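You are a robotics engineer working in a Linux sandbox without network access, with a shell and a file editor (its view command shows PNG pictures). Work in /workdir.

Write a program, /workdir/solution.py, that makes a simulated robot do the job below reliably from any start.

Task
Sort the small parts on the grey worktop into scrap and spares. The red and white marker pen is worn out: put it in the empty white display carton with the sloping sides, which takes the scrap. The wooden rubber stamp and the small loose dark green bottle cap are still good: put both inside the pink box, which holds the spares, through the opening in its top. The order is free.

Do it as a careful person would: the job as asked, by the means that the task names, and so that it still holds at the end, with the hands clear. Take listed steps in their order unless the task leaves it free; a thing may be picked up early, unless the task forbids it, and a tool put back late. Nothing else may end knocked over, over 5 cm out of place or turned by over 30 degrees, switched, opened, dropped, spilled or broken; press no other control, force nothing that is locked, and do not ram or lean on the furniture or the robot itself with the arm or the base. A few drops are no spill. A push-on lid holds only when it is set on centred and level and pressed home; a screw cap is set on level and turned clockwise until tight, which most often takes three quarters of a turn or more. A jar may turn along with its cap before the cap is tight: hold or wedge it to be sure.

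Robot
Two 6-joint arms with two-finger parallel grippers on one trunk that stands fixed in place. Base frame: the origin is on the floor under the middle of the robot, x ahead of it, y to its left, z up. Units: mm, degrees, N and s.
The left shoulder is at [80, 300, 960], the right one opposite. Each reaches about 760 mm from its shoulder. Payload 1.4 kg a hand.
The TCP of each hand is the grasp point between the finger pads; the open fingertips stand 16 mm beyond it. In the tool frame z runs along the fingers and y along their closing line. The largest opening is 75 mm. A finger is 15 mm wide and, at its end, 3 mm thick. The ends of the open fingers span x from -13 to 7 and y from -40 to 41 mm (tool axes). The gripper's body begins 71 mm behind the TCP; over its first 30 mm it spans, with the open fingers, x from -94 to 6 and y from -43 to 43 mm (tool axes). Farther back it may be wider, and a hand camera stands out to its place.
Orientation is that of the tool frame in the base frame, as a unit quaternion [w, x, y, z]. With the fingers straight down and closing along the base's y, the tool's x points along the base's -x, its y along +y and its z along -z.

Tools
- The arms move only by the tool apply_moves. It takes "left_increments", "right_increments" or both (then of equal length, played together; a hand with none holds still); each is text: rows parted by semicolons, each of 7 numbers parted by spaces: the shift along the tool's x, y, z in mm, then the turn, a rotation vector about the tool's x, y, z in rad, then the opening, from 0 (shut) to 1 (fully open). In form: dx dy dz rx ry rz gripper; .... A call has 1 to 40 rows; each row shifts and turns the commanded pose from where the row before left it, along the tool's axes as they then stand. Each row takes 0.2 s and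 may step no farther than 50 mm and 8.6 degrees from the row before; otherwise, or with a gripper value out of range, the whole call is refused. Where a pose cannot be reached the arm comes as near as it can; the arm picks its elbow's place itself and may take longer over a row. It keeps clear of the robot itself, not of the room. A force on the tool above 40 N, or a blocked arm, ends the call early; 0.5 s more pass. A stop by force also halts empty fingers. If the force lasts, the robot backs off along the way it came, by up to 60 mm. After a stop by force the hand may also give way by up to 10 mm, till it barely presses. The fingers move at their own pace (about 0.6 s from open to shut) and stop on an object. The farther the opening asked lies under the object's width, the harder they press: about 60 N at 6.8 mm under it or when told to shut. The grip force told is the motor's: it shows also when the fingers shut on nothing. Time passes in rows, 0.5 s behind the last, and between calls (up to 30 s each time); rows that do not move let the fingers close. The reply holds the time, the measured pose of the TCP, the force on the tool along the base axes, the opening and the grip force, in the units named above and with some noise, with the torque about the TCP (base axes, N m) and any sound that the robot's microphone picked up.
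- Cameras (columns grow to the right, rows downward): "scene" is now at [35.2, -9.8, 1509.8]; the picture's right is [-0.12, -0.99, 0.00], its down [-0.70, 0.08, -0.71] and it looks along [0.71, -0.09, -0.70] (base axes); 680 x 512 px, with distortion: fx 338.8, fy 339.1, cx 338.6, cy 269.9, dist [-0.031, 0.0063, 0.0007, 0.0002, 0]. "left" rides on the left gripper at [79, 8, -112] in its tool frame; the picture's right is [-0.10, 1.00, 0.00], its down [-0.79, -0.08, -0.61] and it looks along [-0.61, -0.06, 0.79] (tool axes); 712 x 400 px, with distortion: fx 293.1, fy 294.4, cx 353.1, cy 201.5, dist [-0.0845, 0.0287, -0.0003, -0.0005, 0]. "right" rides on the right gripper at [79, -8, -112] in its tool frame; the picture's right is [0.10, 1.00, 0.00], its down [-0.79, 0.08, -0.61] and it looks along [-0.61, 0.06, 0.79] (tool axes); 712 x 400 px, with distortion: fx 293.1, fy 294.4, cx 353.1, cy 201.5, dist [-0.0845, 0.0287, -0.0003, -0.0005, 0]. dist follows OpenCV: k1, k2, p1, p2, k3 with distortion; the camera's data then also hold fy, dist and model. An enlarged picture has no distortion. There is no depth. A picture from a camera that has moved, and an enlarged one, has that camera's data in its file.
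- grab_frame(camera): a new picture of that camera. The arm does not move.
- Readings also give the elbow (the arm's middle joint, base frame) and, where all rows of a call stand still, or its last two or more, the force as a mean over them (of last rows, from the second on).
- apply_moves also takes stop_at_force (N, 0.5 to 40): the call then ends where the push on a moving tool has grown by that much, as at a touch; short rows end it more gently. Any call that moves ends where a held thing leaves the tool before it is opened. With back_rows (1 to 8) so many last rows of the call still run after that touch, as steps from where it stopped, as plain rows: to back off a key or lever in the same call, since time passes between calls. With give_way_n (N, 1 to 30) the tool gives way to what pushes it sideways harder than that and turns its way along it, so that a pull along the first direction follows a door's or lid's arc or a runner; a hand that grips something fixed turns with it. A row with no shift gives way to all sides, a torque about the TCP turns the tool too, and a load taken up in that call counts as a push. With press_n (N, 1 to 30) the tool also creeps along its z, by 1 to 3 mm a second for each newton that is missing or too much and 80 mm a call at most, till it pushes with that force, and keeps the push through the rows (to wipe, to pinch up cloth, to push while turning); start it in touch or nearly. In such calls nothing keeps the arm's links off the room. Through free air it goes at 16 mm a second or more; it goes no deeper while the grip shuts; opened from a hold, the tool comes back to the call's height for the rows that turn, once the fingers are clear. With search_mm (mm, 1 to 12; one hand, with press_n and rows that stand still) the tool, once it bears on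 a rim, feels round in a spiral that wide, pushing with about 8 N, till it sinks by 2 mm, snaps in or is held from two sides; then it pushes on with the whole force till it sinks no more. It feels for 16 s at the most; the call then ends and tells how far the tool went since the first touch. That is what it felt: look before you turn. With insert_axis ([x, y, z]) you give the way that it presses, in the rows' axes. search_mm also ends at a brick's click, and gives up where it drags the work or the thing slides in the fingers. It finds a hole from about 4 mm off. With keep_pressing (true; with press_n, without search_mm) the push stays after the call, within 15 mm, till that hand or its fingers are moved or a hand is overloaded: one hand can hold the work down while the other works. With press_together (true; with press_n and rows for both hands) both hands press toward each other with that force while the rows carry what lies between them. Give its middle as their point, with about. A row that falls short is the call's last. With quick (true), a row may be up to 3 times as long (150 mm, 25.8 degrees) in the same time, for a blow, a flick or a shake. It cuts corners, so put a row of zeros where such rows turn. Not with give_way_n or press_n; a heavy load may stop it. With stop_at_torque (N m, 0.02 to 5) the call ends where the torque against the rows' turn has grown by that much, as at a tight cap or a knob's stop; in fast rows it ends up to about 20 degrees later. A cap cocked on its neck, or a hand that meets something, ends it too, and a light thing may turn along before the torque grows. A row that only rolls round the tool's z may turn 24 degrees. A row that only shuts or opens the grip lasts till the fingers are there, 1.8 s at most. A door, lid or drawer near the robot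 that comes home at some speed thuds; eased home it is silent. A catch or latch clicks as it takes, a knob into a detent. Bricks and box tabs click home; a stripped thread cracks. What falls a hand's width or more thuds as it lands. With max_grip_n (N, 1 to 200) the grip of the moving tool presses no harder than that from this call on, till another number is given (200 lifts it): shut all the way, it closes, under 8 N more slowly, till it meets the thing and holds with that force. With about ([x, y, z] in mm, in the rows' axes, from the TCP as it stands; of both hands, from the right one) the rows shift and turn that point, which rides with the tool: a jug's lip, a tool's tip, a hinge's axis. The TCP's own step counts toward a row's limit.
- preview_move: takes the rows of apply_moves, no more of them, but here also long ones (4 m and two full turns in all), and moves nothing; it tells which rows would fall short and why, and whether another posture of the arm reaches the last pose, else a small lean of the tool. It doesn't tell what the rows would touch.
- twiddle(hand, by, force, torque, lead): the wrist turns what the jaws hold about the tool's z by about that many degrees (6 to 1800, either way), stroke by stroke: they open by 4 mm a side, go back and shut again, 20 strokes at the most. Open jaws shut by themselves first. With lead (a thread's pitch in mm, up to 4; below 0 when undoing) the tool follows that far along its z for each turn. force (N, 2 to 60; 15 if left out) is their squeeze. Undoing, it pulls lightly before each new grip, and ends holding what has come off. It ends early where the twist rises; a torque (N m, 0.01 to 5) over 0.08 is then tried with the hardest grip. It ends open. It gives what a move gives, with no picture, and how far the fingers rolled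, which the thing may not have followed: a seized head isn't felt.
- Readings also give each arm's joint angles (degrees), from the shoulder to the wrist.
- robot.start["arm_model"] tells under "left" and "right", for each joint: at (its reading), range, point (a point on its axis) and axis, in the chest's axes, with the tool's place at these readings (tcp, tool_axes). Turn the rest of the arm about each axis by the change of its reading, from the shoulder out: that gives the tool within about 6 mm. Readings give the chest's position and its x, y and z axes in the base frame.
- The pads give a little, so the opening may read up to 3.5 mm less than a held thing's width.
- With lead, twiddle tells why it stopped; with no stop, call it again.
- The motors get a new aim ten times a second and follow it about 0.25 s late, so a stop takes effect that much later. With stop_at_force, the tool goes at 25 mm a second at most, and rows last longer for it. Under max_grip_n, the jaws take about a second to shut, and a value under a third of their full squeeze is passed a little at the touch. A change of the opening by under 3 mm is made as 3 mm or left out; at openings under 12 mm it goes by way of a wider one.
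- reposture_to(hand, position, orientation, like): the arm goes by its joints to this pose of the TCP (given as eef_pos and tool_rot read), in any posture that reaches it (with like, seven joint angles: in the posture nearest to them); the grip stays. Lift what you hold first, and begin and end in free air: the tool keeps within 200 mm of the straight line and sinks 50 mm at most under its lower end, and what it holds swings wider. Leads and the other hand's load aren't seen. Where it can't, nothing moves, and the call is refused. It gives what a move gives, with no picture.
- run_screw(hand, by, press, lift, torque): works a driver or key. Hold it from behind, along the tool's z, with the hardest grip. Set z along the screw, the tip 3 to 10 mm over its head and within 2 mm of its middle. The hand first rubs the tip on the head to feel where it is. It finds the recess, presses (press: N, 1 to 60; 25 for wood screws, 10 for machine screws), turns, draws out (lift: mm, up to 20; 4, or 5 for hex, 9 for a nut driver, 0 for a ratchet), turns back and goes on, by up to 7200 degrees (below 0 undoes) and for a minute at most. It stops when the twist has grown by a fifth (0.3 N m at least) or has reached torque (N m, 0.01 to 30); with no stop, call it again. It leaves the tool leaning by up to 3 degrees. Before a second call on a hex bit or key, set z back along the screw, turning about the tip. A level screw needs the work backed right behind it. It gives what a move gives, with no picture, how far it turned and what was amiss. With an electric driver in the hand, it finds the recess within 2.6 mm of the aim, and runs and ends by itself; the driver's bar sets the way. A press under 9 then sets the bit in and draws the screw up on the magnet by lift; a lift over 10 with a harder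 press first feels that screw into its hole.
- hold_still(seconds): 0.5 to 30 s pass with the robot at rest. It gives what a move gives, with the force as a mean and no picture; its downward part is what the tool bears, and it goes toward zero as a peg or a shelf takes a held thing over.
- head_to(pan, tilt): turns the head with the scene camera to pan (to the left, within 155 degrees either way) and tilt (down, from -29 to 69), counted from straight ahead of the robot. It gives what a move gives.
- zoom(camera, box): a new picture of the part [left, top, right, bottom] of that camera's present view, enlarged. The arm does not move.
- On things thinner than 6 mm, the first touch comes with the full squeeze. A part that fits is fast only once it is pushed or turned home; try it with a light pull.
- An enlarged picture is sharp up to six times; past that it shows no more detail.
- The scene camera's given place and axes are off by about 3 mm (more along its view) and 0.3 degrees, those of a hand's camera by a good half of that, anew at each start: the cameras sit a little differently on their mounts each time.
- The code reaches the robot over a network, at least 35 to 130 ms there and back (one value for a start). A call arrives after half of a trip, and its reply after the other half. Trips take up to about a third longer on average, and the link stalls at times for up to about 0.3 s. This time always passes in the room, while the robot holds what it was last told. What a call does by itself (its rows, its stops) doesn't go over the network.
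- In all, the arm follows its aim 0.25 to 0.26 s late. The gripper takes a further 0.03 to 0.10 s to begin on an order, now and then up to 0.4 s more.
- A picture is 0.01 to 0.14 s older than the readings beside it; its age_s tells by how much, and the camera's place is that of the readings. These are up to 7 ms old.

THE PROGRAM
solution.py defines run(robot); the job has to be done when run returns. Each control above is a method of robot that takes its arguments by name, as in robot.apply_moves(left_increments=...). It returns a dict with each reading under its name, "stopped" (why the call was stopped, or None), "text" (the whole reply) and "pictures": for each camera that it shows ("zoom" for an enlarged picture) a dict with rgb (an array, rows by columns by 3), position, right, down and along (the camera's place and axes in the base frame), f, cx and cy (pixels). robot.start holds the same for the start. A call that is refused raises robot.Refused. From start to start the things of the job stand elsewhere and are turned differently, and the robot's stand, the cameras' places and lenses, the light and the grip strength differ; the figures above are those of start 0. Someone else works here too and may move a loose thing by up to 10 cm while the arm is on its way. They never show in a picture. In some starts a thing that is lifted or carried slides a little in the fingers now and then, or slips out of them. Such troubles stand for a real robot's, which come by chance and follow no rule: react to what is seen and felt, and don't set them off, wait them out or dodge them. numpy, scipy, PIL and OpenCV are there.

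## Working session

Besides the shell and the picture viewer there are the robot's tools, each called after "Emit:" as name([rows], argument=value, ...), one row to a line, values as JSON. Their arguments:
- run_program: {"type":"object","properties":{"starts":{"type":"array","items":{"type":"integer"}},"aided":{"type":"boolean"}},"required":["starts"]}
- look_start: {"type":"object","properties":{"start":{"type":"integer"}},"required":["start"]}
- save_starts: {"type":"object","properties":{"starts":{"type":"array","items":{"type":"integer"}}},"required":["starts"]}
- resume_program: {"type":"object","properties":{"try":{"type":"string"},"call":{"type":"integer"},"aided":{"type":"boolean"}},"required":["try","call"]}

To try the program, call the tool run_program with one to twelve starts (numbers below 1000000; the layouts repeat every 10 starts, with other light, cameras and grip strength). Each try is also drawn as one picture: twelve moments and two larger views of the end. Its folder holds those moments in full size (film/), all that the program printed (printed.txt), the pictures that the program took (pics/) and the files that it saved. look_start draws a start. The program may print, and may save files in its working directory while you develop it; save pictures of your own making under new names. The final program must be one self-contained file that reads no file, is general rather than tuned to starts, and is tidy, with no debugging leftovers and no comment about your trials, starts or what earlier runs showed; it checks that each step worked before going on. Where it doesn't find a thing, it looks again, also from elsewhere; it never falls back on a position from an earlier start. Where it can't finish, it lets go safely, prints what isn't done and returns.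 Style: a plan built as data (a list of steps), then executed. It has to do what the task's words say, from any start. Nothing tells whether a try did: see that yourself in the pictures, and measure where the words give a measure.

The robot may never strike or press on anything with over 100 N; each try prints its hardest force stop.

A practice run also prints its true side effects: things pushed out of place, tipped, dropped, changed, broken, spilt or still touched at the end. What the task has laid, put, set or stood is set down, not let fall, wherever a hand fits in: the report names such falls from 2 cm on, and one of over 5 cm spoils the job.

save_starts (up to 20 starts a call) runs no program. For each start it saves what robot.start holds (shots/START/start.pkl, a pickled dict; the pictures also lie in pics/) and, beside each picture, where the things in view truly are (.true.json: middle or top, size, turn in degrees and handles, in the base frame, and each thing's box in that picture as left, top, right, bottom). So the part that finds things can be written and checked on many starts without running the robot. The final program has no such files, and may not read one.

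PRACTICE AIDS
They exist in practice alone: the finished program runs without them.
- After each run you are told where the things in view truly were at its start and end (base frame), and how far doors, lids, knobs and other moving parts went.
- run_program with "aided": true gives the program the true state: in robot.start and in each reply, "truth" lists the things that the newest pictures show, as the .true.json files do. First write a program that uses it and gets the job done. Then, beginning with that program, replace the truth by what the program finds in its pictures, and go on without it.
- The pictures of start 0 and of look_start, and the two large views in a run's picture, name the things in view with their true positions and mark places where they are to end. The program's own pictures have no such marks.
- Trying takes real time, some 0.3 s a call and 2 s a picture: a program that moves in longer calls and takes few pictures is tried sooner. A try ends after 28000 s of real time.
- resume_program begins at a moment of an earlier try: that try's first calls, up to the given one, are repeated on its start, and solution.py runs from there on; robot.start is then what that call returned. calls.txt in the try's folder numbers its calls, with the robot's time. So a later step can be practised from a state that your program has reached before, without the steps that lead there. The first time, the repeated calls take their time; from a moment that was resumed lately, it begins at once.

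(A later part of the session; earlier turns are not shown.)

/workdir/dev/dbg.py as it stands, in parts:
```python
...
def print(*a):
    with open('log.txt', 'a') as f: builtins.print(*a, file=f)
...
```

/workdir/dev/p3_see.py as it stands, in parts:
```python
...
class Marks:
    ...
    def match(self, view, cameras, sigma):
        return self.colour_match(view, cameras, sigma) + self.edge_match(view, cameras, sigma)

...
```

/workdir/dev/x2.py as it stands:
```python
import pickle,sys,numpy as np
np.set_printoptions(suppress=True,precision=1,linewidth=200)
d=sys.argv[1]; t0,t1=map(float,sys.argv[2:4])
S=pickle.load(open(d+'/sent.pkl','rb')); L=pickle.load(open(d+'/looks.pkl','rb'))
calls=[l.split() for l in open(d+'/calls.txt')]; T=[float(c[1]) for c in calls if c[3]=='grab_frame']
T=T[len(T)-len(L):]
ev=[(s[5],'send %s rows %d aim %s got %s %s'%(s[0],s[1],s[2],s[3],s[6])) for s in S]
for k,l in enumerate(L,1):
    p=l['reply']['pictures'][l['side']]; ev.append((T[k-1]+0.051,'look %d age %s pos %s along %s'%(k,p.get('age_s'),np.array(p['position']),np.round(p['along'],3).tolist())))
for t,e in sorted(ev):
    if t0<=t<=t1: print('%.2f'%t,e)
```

View /workdir/pics/v.png

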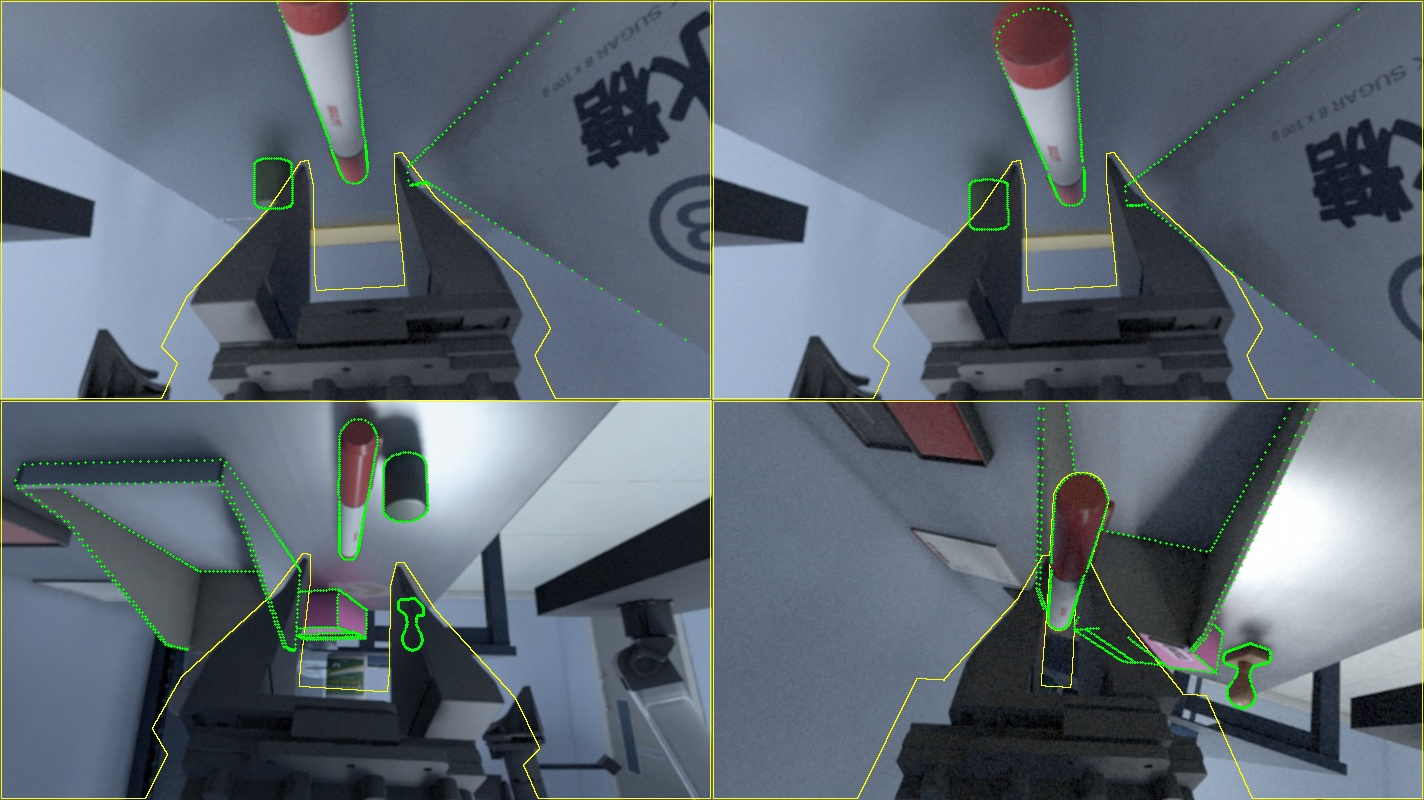

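```bash
cd /workdir; python3 dev/x2.py runs/011_start53 205 335 | grep -v look | grep -n "left" | cut -c1-150 | sed -n '1,14p;24,60p'
```

```text
12:226.00 send left rows 2 aim [ 30.5 -22.  105.9  80.3  -1.   -0.4] got [ 31.8 -22.2 108.   78.4  -2.1   1. ] {}
13:235.00 send left rows 39 aim [-41.4  36.7  69.5  28.1  -1.7  -0.1] got [-41.1  36.8  70.8  26.7  -2.   -0.2] {}
14:237.90 send left rows 5 aim [-42.4  49.8  47.2  42.   -1.2  -0.1] got [-41.9  47.6  50.8  39.1  -1.7   0.1] {}
15:239.40 send left rows 2 aim [-43.1  52.5  41.6  46.2  -0.3  -0.4] got [-42.5  50.   45.4  43.3  -1.   -0.1] {'stop_at_force': 22}
16:241.80 send left rows 8 aim [-43.2  52.4  49.   40.   -0.2  -0.6] got [-42.8  51.1  52.2  37.7  -0.7  -0.2] {'stop_at_force': 22}
17:244.50 send left rows 9 aim [-43.   49.1  48.8  37.1  -0.4  -0.7] got [-42.7  49.   51.   35.2  -0.8  -0.2] {'stop_at_force': 22}
18:247.30 send left rows 9 aim [-42.9  50.   52.2  39.4  -0.5  -0.7] got [-42.6  48.8  55.7  36.9  -0.9  -0.4] {'stop_at_force': 22}
19:249.10 send left rows 6 aim [-43.   50.7  48.4  39.9  -0.5  -0.5] got [-42.7  49.3  50.2  38.   -0.8  -0.4] {'stop_at_force': 22}
20:251.00 send left rows 6 aim [-42.9  50.9  52.2  37.1  -0.6  -0.4] got [-42.7  49.7  54.4  35.4  -0.8  -0.3] {'stop_at_force': 22}
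21:260.40 send left rows 41 aim [ 28.  -24.  108.8  79.   -0.4  -2.1] got [ 29.5 -24.  110.6  77.1  -1.6  -0.6] {}
22:264.20 send left rows 2 aim [ 28.  -24.  108.8  79.   -0.4  -2.1] got [ 29.4 -23.9 110.6  77.2  -1.5  -0.6] {}
23:273.30 send left rows 39 aim [-43.   37.7  69.7  26.4   1.3  -2.3] got [-42.6  37.3  72.1  24.5   0.9  -2.3] {}
24:276.10 send left rows 5 aim [-42.9  49.7  47.5  41.6   0.8  -2.8] got [-42.5  47.2  51.3  38.5   0.3  -2.3] {}
25:277.70 send left rows 2 aim [-43.2  52.9  40.7  47.1   1.2  -3.2] got [-42.6  50.6  44.7  43.8   0.7  -2.7] {'stop_at_force': 22}
35:292.80 send left rows 5 aim [-43.2  50.1  52.6  36.1   1.3  -3.1] got [-43.   48.9  55.6  33.3   0.8  -2.8] {'stop_at_force': 22}
36:294.00 send left rows 2 aim [-43.2  50.8  52.1  36.9   1.4  -3.1] got [-43.1  48.9  55.3  34.4   1.2  -3. ] {'stop_at_force': 22}
37:298.10 send left rows 6 aim [-43.2  50.8  52.1  36.9   1.4  -3.1] got [-43.   49.2  54.9  34.9   1.1  -2.9] {'max_grip_n': 15}
38:302.10 send left rows 16 aim [-28.5  28.   87.7  11.2  13.7 -18.9] got [-28.2  27.8  89.1   9.3  12.9 -18.7] {}
39:305.70 send left rows 10 aim [-23.9  48.6  44.6  33.3   8.7 -17.4] got [-23.7  47.6  47.3  31.7   8.2 -17.5] {}
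40:307.50 send left rows 2 aim [-24.1  51.   40.1  35.6   9.2 -16.7] got [-23.8  48.1  45.2  31.5   8.5 -17.1] {'stop_at_force': 22}
41:310.40 send left rows 9 aim [-24.2  52.1  47.   30.6   9.2 -16.4] got [-23.7  50.7  49.2  28.7   8.4 -16.6] {'stop_at_force': 22}
42:312.50 send left rows 7 aim [-24.4  48.2  50.3  27.7   9.3 -17. ] got [-24.   48.5  51.9  26.6   8.8 -16.9] {'stop_at_force': 22}
43:314.10 send left rows 5 aim [-24.3  48.2  53.3  25.1   8.4 -17. ] got [-24.   48.5  54.9  23.5   8.2 -16.9] {'stop_at_force': 22}
44:315.70 send left rows 5 aim [-24.2  48.1  55.8  22.5   8.7 -16.9] got [-24.   48.5  57.3  20.9   8.2 -16.9] {'stop_at_force': 22}
45:317.30 send left rows 5 aim [-24.1  48.   54.1  24.5   9.1 -16.9] got [-23.8  48.3  56.8  21.8   8.1 -16.9] {'stop_at_force': 22}
46:318.20 send left rows 2 aim [-24.2  48.1  52.9  25.6   9.5 -16.8] got [-23.9  48.1  55.2  23.3   8.8 -16.9] {'stop_at_force': 22}
47:320.10 send left rows 6 aim [-24.2  48.8  55.8  22.5   8.4 -16.8] got [-23.9  48.5  56.9  21.4   8.2 -16.9] {'stop_at_force': 22}
48:322.20 send left rows 5 aim [-24.5  49.   59.   19.4   9.  -17.6] got [-24.   48.7  59.7  17.1   8.5 -17.3] {'stop_at_force': 22}
49:323.70 send left rows 5 aim [-24.6  48.   58.1  22.    9.4 -17.7] got [-24.1  48.4  59.8  18.6   8.5 -17.4] {'stop_at_force': 22}
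50:324.70 send left rows 2 aim [-24.7  47.9  57.1  23.2   9.8 -17.7] got [-24.2  48.3  58.6  21.1   9.  -17.5] {'stop_at_force': 22}
51:326.20 send left rows 5 aim [-24.7  48.   57.2  19.4   9.7 -17.6] got [-24.2  48.3  58.2  18.8   9.1 -17.7] {'stop_at_force': 22}
52:327.40 send left rows 2 aim [-24.7  48.   57.2  19.4   9.7 -17.6] got [-24.2  48.4  58.2  18.2   9.2 -17.6] {}
53:329.30 send left rows 7 aim [-24.7  49.2  44.8  30.6   9.7 -17.6] got [-24.2  47.3  48.4  27.5   9.1 -17.6] {}
```

```bash
cd /workdir; python3 - <<'E'
import re,glob,collections
T=collections.defaultdict(list); O=collections.defaultdict(list)
for d in sorted(glob.glob('runs/01[01]_*')):
    for l in open(d+'/log.txt'):
        m=re.match(r'  look (\d+) \w+ (None|\w+ \w+) (\w+)',l)
        if not m: continue
        t=m[2].split()[-1][:3]
        for n,s,c,col in re.findall(r'(\w\w\w) ([\d.]+)/(\d+) c(\S+)',l):
            (T if n==t else O)[n].append((float(s),int(c),float(col),d[-2:]+':'+m[1]))
for n in T:
    print('TARGET',n,len(T[n]),'lowest share',sorted(T[n])[:6]); print('   lowest colour',sorted(T[n],key=lambda e:e[2])[:5])
for n in O:
    v=[e for e in O[n] if e[1]>=50]; print('OTHER',n,len(v),sorted(v)[:8])
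E
```

```text
TARGET pen 91 lowest share [(0.09, 188, 0.09, '40:1'), (0.32, 165, -0.23, '37:2'), (0.34, 146, -0.16, '46:2'), (0.53, 181, 0.61, '39:3'), (0.57, 172, 0.71, '39:2'), (0.59, 179, 0.87, '48:2')]
   lowest colour [(0.32, 165, -0.23, '37:2'), (0.34, 146, -0.16, '46:2'), (0.09, 188, 0.09, '40:1'), (0.53, 181, 0.61, '39:3'), (0.91, 180, 0.64, '36:4')]
TARGET car 58 lowest share [(0.4, 23, 0.69, '49:6'), (0.41, 30, 0.08, '51:7'), (0.51, 194, 0.69, '49:4'), (0.56, 189, 0.43, '39:4'), (0.58, 59, 0.83, '37:8'), (0.59, 206, 0.55, '48:5')]
   lowest colour [(0.74, 54, 0.06, '36:7'), (0.41, 30, 0.08, '51:7'), (0.82, 72, 0.24, '41:7'), (0.84, 169, 0.26, '39:5'), (0.77, 213, 0.34, '34:12')]
TARGET sta 80 lowest share [(0.68, 181, 0.69, '39:10'), (0.71, 178, 0.79, '39:9'), (0.71, 190, 0.92, '46:16'), (0.74, 188, 0.79, '30:9'), (0.75, 138, 0.92, '30:8'), (0.77, 184, 0.73, '49:10')]
   lowest colour [(0.83, 190, 0.63, '35:11'), (0.77, 190, 0.63, '45:11'), (0.84, 186, 0.66, '40:11'), (0.84, 186, 0.67, '38:11'), (0.84, 184, 0.68, '48:11')]
TARGET box 120 lowest share [(0.11, 176, 0.82, '43:28'), (0.55, 156, 0.86, '30:13'), (0.6, 99, 0.96, '47:28'), (0.61, 103, 0.97, '37:23'), (0.67, 113, 0.95, '36:21'), (0.67, 118, 1.0, '36:20')]
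   lowest colour [(0.87, 139, 0.6, '32:19'), (0.87, 135, 0.6, '39:11'), (0.91, 164, 0.6, '41:19'), (0.93, 113, 0.6, '49:11'), (0.97, 136, 0.62, '42:19')]
TARGET cap 90 lowest share [(0.75, 95, 0.5, '45:18'), (0.75, 96, 0.72, '39:14'), (0.76, 96, 0.71, '49:14'), (0.79, 95, 0.8, '39:16'), (0.8, 95, 0.31, '41:18'), (0.84, 95, 0.59, '35:18')]
   lowest colour [(0.8, 95, 0.31, '41:18'), (0.95, 96, 0.41, '32:18'), (0.92, 95, 0.46, '48:18'), (0.86, 95, 0.47, '47:25'), (0.75, 95, 0.5, '45:18')]
OTHER box 204 [(0.64, 141, 0.75, '46:13'), (0.64, 163, 0.71, '43:23'), (0.66, 123, 0.94, '47:1'), (0.67, 55, 0.97, '42:5'), (0.67, 135, 0.96, '37:1'), (0.67, 167, 0.77, '34:1'), (0.68, 69, 0.77, '43:20'), (0.7, 91, 0.69, '38:5')]
OTHER car 292 [(0.39, 51, 0.12, '46:27'), (0.4, 80, 0.11, '39:11'), (0.43, 53, 0.62, '49:10'), (0.45, 66, 0.02, '46:4'), (0.46, 295, 0.85, '35:1'), (0.49, 119, 0.22, '49:11'), (0.5, 53, -0.0, '53:29'), (0.5, 63, 0.21, '46:26')]
OTHER sta 98 [(0.46, 56, 0.69, '45:21'), (0.47, 60, 0.53, '49:20'), (0.5, 50, 0.48, '43:15'), (0.56, 50, 0.61, '35:21'), (0.56, 66, 0.7, '35:20'), (0.61, 72, 0.68, '53:19'), (0.64, 66, 0.81, '45:20'), (0.65, 51, 0.56, '42:16')]
OTHER cap 95 [(0.64, 96, 0.74, '46:18'), (0.74, 96, 0.49, '49:7'), (0.76, 75, 0.53, '34:3'), (0.77, 97, 0.85, '40:4'), (0.78, 58, 0.76, '49:8'), (0.78, 96, 0.73, '47:19'), (0.8, 96, 0.51, '47:2'), (0.8, 96, 0.71, '44:8')]
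OTHER pen 50 [(0.69, 72, 0.79, '34:5'), (0.75, 79, 0.94, '44:8'), (0.77, 70, 0.64, '34:4'), (0.77, 163, 0.73, '40:16'), (0.81, 121, 0.85, '34:2'), (0.82, 177, 0.79, '30:15'), (0.86, 58, 0.88, '42:13'), (0.88, 59, 0.93, '35:8')]
```

```bash
cd /workdir; cat > dev/x5.py <<'E'
import pickle,glob,numpy as np,sys
np.set_printoptions(suppress=True,precision=1,linewidth=200)
for d in sorted(glob.glob('runs/%s*'%sys.argv[1])):
    S=pickle.load(open(d+'/sent.pkl','rb'))
    for side in ('left','right'):
        s=[x for x in S if x[0]==side]; out=[]
        for j in range(6):
            P={1:[],-1:[]}
            for a,b in zip(s,s[1:]):
                if 'stop_at_force' in b[6] and abs(b[3][j]-a[3][j])>0.35: P[int(np.sign(b[3][j]-a[3][j]))].append(b[2][j]-b[3][j])
            out.append(' '.join('%5.1f~%.1f'%(np.mean(P[k]),np.std(P[k])) if P[k] else '    -    ' for k in (1,-1)))
        print(d[-2:],side[0],' |'.join(out))
E
python3 dev/x5.py 011
```

```text
40 l   0.1~0.2  -0.0~0.0 |  0.5~0.3  -0.9~0.1 |  0.3~0.6  -0.5~0.6 |  0.3~0.4  -0.6~0.3 |  0.3~0.2  -0.1~0.3 | -0.1~0.0  -0.3~0.0
40 r   0.1~0.0  -0.0~0.0 |  0.4~0.2  -1.1~0.0 |  0.5~0.2   0.0~0.3 | -0.0~0.1  -0.4~0.4 |    -         -     | -0.0~0.0  -0.1~0.0
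41 l     -      -0.1~0.0 |  0.5~0.1     -     |  0.3~0.2  -0.5~0.1 | -0.3~0.3  -0.8~0.4 |  0.2~0.0  -0.2~0.0 |  0.3~0.2  -0.3~0.1
41 r     -       0.0~0.0 |  0.4~0.2  -1.3~0.3 |  0.6~0.5  -0.2~0.1 |  0.2~0.3  -0.7~0.4 |  0.1~0.1  -0.3~0.3 | -0.1~0.0  -0.1~0.1
42 l     -         -     |  0.5~0.2  -1.0~0.1 |  0.4~0.6  -0.4~0.6 |  0.1~0.2  -0.5~0.5 |    -      -0.4~0.1 |  0.2~0.0  -0.1~0.0
42 r   0.1~0.0  -0.3~0.0 |  0.9~0.9  -0.8~0.6 |  0.1~0.7  -1.1~1.9 |  0.5~1.1  -0.2~0.5 |  0.4~0.2  -0.2~0.0 |  0.2~0.1  -0.2~0.3
43 l   0.3~0.0  -0.4~0.0 |  0.4~0.1  -1.3~0.1 |  0.4~0.3  -0.2~0.1 |  0.2~0.2  -0.5~0.6 |  0.3~0.1  -0.1~0.2 |    -      -0.3~0.0
43 r     -      -0.2~0.0 |  1.3~1.3  -0.6~0.2 |  0.0~0.5  -1.7~2.6 |  0.9~1.5  -0.3~0.4 |  0.2~0.0   0.1~0.0 |  0.2~0.2  -0.1~0.1
44 l     -         -     |  0.3~0.0  -1.2~1.2 |  0.8~0.8  -0.2~0.4 |  0.1~0.2  -1.0~0.7 |  0.2~0.0     -     |  0.0~0.1   0.0~0.0
44 r     -      -0.3~0.0 |  0.6~0.4  -0.9~0.3 |  0.4~0.5  -0.7~1.3 |  0.2~0.6  -0.5~0.4 |  0.2~0.2   0.1~0.0 |  0.5~0.0  -0.4~0.1
45 l     -      -0.1~0.0 |  0.6~0.1  -0.6~0.3 |  0.1~0.4  -0.3~0.4 |  0.0~0.4  -0.4~0.4 | -0.0~0.1  -0.2~0.2 |  0.4~0.1  -0.0~0.0
45 r     -         -     |    -         -     |    -         -     |    -         -     |    -         -     |    -         -    
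46 l   0.4~0.0  -0.1~0.2 |  0.5~0.2  -1.1~0.4 |  0.3~0.3  -0.5~0.2 |  0.2~0.3  -0.3~0.3 | -0.1~0.1  -0.3~0.2 |    -      -0.3~0.2
46 r     -         -     |  0.6~0.4  -0.9~0.2 | -0.1~0.4  -0.5~0.9 |  0.1~0.7  -0.1~0.3 |  0.2~0.1  -0.5~0.0 | -0.2~0.0  -0.7~0.0
47 l   0.2~0.0  -0.2~0.1 |  0.6~0.1  -0.7~0.4 |  0.2~0.4  -0.4~0.3 |  0.2~0.4  -0.4~0.4 |  0.2~0.2  -0.2~0.1 | -0.0~0.0  -0.1~0.2
47 r     -         -     |  1.2~0.7  -0.3~0.6 | -1.0~1.2  -2.2~1.7 |  0.9~1.0   0.3~0.6 |  0.2~0.2  -0.1~0.1 |  0.1~0.1  -0.1~0.0
48 l   0.3~0.0     -     |  0.9~0.3  -0.2~0.6 | -0.1~0.7  -0.9~0.8 |  0.4~0.4  -0.3~0.5 |  0.1~0.1  -0.2~0.1 |    -      -0.2~0.2
48 r     -         -     |  0.6~0.1  -1.1~0.2 |  0.4~0.3  -0.1~0.0 |  0.0~0.0  -0.4~0.3 | -0.2~0.0     -     |  0.0~0.1  -0.1~0.0
49 l   0.2~0.0  -0.2~0.0 |  0.4~0.2  -1.1~0.5 |  0.5~0.5  -0.3~0.6 |  0.1~0.5  -0.7~0.5 |  0.3~0.2  -0.0~0.0 |  0.2~0.0  -0.3~0.0
49 r     -         -     |    -      -0.8~0.1 |  0.0~0.4   0.2~0.0 | -0.0~0.0  -0.4~0.3 |    -      -0.4~0.0 |    -      -0.4~0.0
51 l     -         -     |  0.7~0.1     -     |  0.0~0.3  -0.5~0.0 | -0.3~0.0  -0.7~0.4 |  0.1~0.2  -0.2~0.1 |    -      -0.4~0.1
51 r   0.2~0.0  -0.1~0.0 |  0.7~0.8  -1.2~0.4 |  0.5~0.7  -1.4~2.1 |  0.6~1.0  -0.5~0.5 |  0.1~0.1  -0.2~0.2 |    -      -0.2~0.0
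53 l  -0.1~0.0  -0.5~0.1 |  1.3~0.8  -0.1~0.4 | -0.9~1.3  -2.6~1.3 |  2.2~0.9   0.7~1.1 |  0.4~0.4  -0.0~0.3 |  0.3~0.1  -0.4~0.1
53 r     -      -0.3~0.0 |  1.0~0.5  -0.8~0.5 | -0.1~0.6  -1.3~1.2 |  0.7~0.7  -0.1~0.4 |  0.3~0.0     -     |  0.2~0.0  -0.1~0.1
```

```bash
cd /workdir; ls; ls dev; cat mk.sh; wc -l dev/p*.py; cat dev/p1_geom.py dev/p2_shapes.py
```

```text
dev
mk.sh
pics
runs
shots
solution.py
start0
D.pkl
cal.py
cal2.py
chk.py
col.py
dbg.py
e2.py
e3.py
fits.pkl
good1.py
kin0.py
lay1.py
m.py
meas.py
mont.py
ov.py
p1_geom.py
p2_shapes.py
p3_see.py
p4_arm.py
p5_plan.py
p6_scene.py
p7_job.py
rl.py
rows.pkl
s.py
th.py
tj.py
tp.py
tv.py
x1.py
x2.py
x3.py
x4.py
x5.py
#!/bin/sh
cd /workdir/dev; cat p1_geom.py p2_shapes.py p3_see.py p4_arm.py p5_plan.py p6_scene.py p7_job.py "$@" > ../solution.py; cd ..; python3 -c "import solution" && rm -rf __pycache__
  132 dev/p1_geom.py
  154 dev/p2_shapes.py
  285 dev/p3_see.py
  147 dev/p4_arm.py
  392 dev/p5_plan.py
  114 dev/p6_scene.py
  184 dev/p7_job.py
 1408 total
import itertools
from dataclasses import dataclass, field

import cv2
import numpy as np
from scipy.spatial import ConvexHull
from scipy.spatial.transform import Rotation

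TOP = 870.0                                   # height of the worktop
WORK_AREA = ((340.0, 830.0), (-470.0, 400.0))  # the x and y range in which things are looked for
UP = np.array([0.0, 0.0, 1.0])


# ---------------------------------------------------------------- poses (4 x 4, also in stacks)

def turn(axis, degrees):
    angle = np.radians(np.asarray(degrees, float))
    i, j = {"x": (1, 2), "y": (2, 0), "z": (0, 1)}[axis]
    pose = np.tile(np.eye(4), angle.shape + (1, 1))
    pose[..., i, i] = pose[..., j, j] = np.cos(angle)
    pose[..., j, i], pose[..., i, j] = np.sin(angle), -np.sin(angle)
    return pose


def shift(x=0.0, y=0.0, z=0.0):
    offset = np.stack(np.broadcast_arrays(x, y, z), -1)
    pose = np.tile(np.eye(4), offset.shape[:-1] + (1, 1))
    pose[..., :3, 3] = offset
    return pose


def nudge(pivot, step):
    """The motion by step = (shift in mm, rotation vector in degrees) about a point."""
    step = np.asarray(step, float)
    pose = np.tile(np.eye(4), step.shape[:-1] + (1, 1))
    pose[..., :3, :3] = Rotation.from_rotvec(step[..., 3:], degrees=True).as_matrix()
    pose[..., :3, 3] = pivot + step[..., :3] - pose[..., :3, :3] @ pivot
    return pose


def difference(start, end):
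    """The step for nudge that takes one pose to another."""
    rotation = Rotation.from_matrix(end[:3, :3] @ start[:3, :3].T)
    return np.r_[end[:3, 3] - start[:3, 3], rotation.as_rotvec(degrees=True)]


def invert(pose):
    return np.linalg.inv(pose)


def carry(pose, points):
    return points @ np.swapaxes(pose[..., :3, :3], -1, -2) + pose[..., None, :3, 3]


def unit(vectors):
    return vectors / np.maximum(np.linalg.norm(vectors, axis=-1, keepdims=True), 1e-9)


def grid(*ranges):
    return [axis.ravel() for axis in np.meshgrid(*ranges, indexing="ij")]


def ramp(value, low, high):
    return np.clip((value - low) / (high - low), 0.0, 1.0)


# ---------------------------------------------------------------- shapes

class Solid:
    """A convex piece of a thing."""

    def __init__(self, points):
        hull = ConvexHull(np.asarray(points, float))
        self.points = hull.points[hull.vertices]
        self.triangles, self.normals = hull.points[hull.simplices], hull.equations[:, :3]
        self.planes = np.unique(hull.equations.round(4), axis=0)

    def gap(self, points):
        """Distance from the surface, negative inside; never more than the true distance."""
        return (points @ self.planes[:, :3].T + self.planes[:, 3]).max(-1)

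    def hides(self, eye, points, grow=0.0):
        start = self.planes[:, :3] @ eye + self.planes[:, 3] - grow
        end = points @ self.planes[:, :3].T + self.planes[:, 3] - grow
        with np.errstate(divide="ignore", invalid="ignore"):
            crossing = start / (start - end)
        enter = np.where(start > 0, np.where(end > 0, 2.0, crossing), 0.0).max(1)
        leave = np.where((start <= 0) & (end > 0), crossing, 1.0).min(1)
        return enter < leave

    def surface(self, spacing):
        """Evenly strewn points of the surface, with their normals."""
        a, b, c = np.swapaxes(self.triangles, 0, 1)
        total = np.cumsum(np.linalg.norm(np.cross(b - a, c - a), axis=1) / 2)
        count = np.arange(int(total[-1] / spacing ** 2) + 1) + 0.5
        face = np.searchsorted(total, count / len(count) * total[-1])
        u, v = np.sqrt(count * 0.7549 % 1)[:, None], (count * 0.5698 % 1)[:, None]
        return a[face] + u * (b[face] - a[face] + v * (c[face] - b[face])), self.normals[face]

    def outline(self, eye):
        """The closed line along which the piece is seen edge-on."""
        rays = self.points - eye
        ahead = unit(rays.mean(0))
        across = np.linalg.svd(ahead[None])[2][1:]
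        flat = 1000 * (rays @ across.T) / np.maximum(rays @ ahead, 1.0)[:, None]
        ring = cv2.convexHull(flat.astype(np.float32), returnPoints=False)[:, 0]
        return self.points[np.r_[ring, ring[0]]]


def block(x, y, z):
    return Solid(list(itertools.product(x, y, z)))


def turned(profile, axis="z"):
    """A round piece from its (place along the axis, radius) pairs."""
    angles = np.arange(24) * np.pi / 12
    points = np.array([(r * np.cos(a), r * np.sin(a), h) for h, r in profile for a in angles])
    return Solid(points if axis == "z" else points[:, [2, 0, 1]])


def along(lines, spacing):
    """Evenly spaced points on polylines, with the lines' directions there."""
    points, directions = [], []
    for line in map(np.asarray, lines):
        steps = np.diff(line, axis=0)
        ends = np.cumsum(np.linalg.norm(steps, axis=1))
        count = max(int(ends[-1] / spacing), 1)
        places = (np.arange(count) + 0.5) * ends[-1] / count
        part = np.searchsorted(ends, places)
        directions.append(unit(steps[part]))
        points.append(line[part + 1] - directions[-1] * (ends[part] - places)[:, None])
    return np.vstack(points), np.vstack(directions)


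PINK, RED, WOOD, GREEN, KHAKI, WHITE = range(6)
UNKNOWN = -1


@dataclass(eq=False)
class Shape:
    """What a thing looks like. Its frame is in the middle of its foot."""
    name: str
    solids: list
    paint: object            # the colour at given points with given normals
    colour: int              # the colour that sets it off from the worktop
    grain: float             # spacing of the points that are compared with a picture
    rests: list              # the ways it can lie, each with the turn after which it looks the same
    lines: list = None       # its sharp edges; round things are known by their outline

    def __post_init__(self):
        points, normals = map(np.vstack, zip(*(solid.surface(self.grain) for solid in self.solids)))
        colours = self.paint(points, normals)
        keep = (colours != UNKNOWN) & (self.gap(points + 0.5 * normals) > 0)
        self.spots, self.normals, self.colours = points[keep], normals[keep], colours[keep]
        self.corners = np.vstack([solid.points for solid in self.solids])
        self.skin, self.hull = (np.vstack([self.corners] + [solid.surface(spacing)[0] for solid in self.solids])
                                for spacing in (1.3, 5.0))
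        self.middle = (self.corners.min(0) + self.corners.max(0)) / 2
        self.radius = np.linalg.norm(self.corners - self.middle, axis=1).max()
        self.rests = [(self.settled(pose), period) for pose, period in self.rests]

    def gap(self, points):
        return np.min([solid.gap(points) for solid in self.solids], axis=0)

    def hides(self, eye, points, grow=0.0):
        return np.any([solid.hides(eye, points, grow) for solid in self.solids], axis=0)

    def settled(self, pose):
        """The turned shape, put with its middle over the origin and its lowest point at height 0."""
        x, y, _ = carry(pose, self.middle[None])[0]
        return shift(-x, -y, -carry(pose, self.corners)[:, 2].min()) @ pose

    def edges(self, eye, spacing):
        """The points of its edges that are seen from eye, with the edges' directions."""
        if self.lines:
            points, directions = along(self.lines, spacing)
            seen = ~self.hides(eye, points, -0.3)
            return points[seen], directions[seen]
        found = []
        for solid in self.solids:
            points, directions = along([solid.outline(eye)], spacing)
            seen = np.ones(len(points), bool)
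            for other in self.solids:
                if other is not solid:
                    seen &= ~other.hides(eye, eye + 1.5 * (points - eye), 0.3)
            found.append((points[seen], directions[seen]))
        return tuple(map(np.vstack, zip(*found)))


def loop(x, y, z):
    return [(x[0], y[0], z), (x[1], y[0], z), (x[1], y[1], z), (x[0], y[1], z), (x[0], y[0], z)]


SLOT = (-7.3, 48.1)  # the opening in the top of the pink box, along the box's x


def pink_box(p=(73, 59.8, 54.2, 54.3, 53.4, 54, 52, -7.3, 48.1)):
    x, y, z, lid_edge, strip_edge, z2, wall, s0, s1 = p
    card = 1.2
    flaps = [[(-x, z), (s0, lid_edge)], [(s1, strip_edge), (x, z2)]]
    solids = [Solid([(a, b, c - d) for a, c in flap for b in (-y, y) for d in (0, card)]) for flap in flaps]
    solids += [block((-x, x), (s * y, s * (y - card)), (0, wall)) for s in (-1, 1)]
    solids += [block((s * x, s * (x - card)), (-y, y), (0, wall)) for s in (-1, 1)]
    solids += [block((-x, x), (-y, y), (0, 4))]
    lines = [[(a, -y, c), (b, -y, d), (b, y, d), (a, y, c), (a, -y, c)] for (a, c), (b, d) in flaps]
    lines += [loop((-x, x), (-y, y), 0)] + [[(a, b, 0), (a, b, wall)] for a in (-x, x) for b in (-y, y)]
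    lines += [[(a, b, wall) for a in (s0, s1)] for b in (-y, y)]

    def paint(points, normals):
        label = (points[:, 0] < -38) & (points[:, 2] > wall)
        printed_side = points[:, 1] < -y + 0.5
        return np.where(label, UNKNOWN, np.where(printed_side, RED, PINK))

    return Shape("pink box", solids, paint, PINK, 14, [(np.eye(4), 360)], lines)


def white_carton(p=(61, 91, 2.7, 2.5, 13.8, -61, 20, 56, 91, 93, 13.8)):
    x, y, card, floor, a, b, c, d, e, f, lip = p
    rim = [(-y, a), (b, c), (d, e), (y, f)]
    solids = [block((-x, x), (-y, y), (0, floor)), block((-x, x), (-y, card - y), (0, lip)),
              block((-x, x), (y - card, y), (0, 88)), block((-58, 20), (y - card, y), (88, 94))]
    lines = [loop((-x, x), (-y, y), 0), [(-x, -y, lip), (x, -y, lip)],
             [(card - x, y - card, floor), (x - card, y - card, floor)]]
    for s in (-1, 1):
        for piece in (rim[:2], rim[1:]):
            side = piece + [(piece[0][0], 0), (piece[-1][0], 0)]
            solids.append(Solid([(s * a, b, c) for a in (x, x - card) for b, c in side]))
        lines += [[(s * a, b, c) for b, c in rim] for a in (x, x - card)]
        lines += [[(s * x, b, 0), (s * x, b, c)] for b, c in (rim[0], rim[-1])]
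        lines += [[(s * (x - card), b, floor) for b in (card - y, y - card)]]

    def paint(points, normals):
        inward = (points[:, :2] * normals[:, :2]).sum(1) < -40
        high = points[:, 1] > -70
        return np.where(inward & high, KHAKI, np.where((normals[:, 2] > 0.5) & (points[:, 2] > 2), UNKNOWN, WHITE))

    return Shape("white carton", solids, paint, KHAKI, 14, [(np.eye(4), 360)], lines)


def rubber_stamp(p=(30.7, 14.8, 17.1, 4.3, 9.8, 7, 34, 16, 60.5, 44.6, 10.6)):
    x, y, z, r, foot, neck, waist, ball, knob, h, rh = p
    base = Solid([(sx * (x - a), sy * (y - b), c) for sx in (-1, 1) for sy in (-1, 1)
                  for a, b, c in [(r / 2, r / 2, 0), (0, r / 2, 4), (r / 2, 0, 4), (0, r / 2, z - r / 2), (r / 2, 0, z - r / 2), (r / 2, r / 2, z)]])
    dome = [(knob + (78 - knob) * np.sin(a), ball * np.cos(a)) for a in np.radians([-20, 0, 18, 36, 54, 72, 86])]
    solids = [base, turned([(z, foot), (waist, neck)]), turned([(waist, neck), (h, rh)]), turned([(h, rh)] + dome)]

    def paint(points, normals):
        label = (points[:, 2] < z - 2) & (normals[:, 2] < 0.5) & (np.abs(normals[:, 0]) < 0.5)
        return np.where(label, UNKNOWN, WOOD)

    rests = [(np.eye(4), 180), (turn("x", 88), 360), (turn("y", 90), 360), (turn("y", 110), 360)]
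    return Shape("rubber stamp", solids, paint, WOOD, 5, rests)


def bottle_cap(p=(12, 28, 1.4)):
    r, h, c = p
    solids = [turned([(0, r), (h - c, r), (h, r - c)])]
    return Shape("bottle cap", solids, lambda points, normals: np.full(len(points), GREEN), GREEN, 4,
                 [(np.eye(4), 1), (turn("y", 90), 180)])


def marker_pen(p=(67.5, 8.4, 9, 2, 19.5)):
    end, barrel, cap, c, joint = p
    solids = [turned([(-end, barrel - 1), (1 - end, barrel), (joint, barrel)], "x"),
              turned([(joint, cap), (end - 4, cap), (end, cap - c)], "x")]

    def paint(points, normals):
        x = points[:, 0]
        return np.where((x > 22) | (x < -61), RED, np.where((x < 16) & (x > -57), WHITE, UNKNOWN))

    return Shape("marker pen", solids, paint, RED, 5, [(np.eye(4), 360)])


BOX, CARTON, STAMP, CAP, PEN = SHAPES = pink_box(), white_carton(), rubber_stamp(), bottle_cap(), marker_pen()


# ---------------------------------------------------------------- the hand, in the tool frame

FINGER = [(16, -8, 3), (0, -17, 6), (-20, -33, 11), (-40, -56, 18), (-60, -94, 27), (-75, -94, 27)]  # z, back, thickness
PALM = [block((-94, 6), (-43, 43), (-60, -101))]


def fingers(width):
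    """The pieces of both fingers at that opening."""
    return [Solid([(x, side * (width / 2 + y), z) for z, back, thick in FINGER[k:k + 3]
                   for x in (back, 7) for y in (0, thick)]) for side in (-1, 1) for k in (0, 2, 3)]
```

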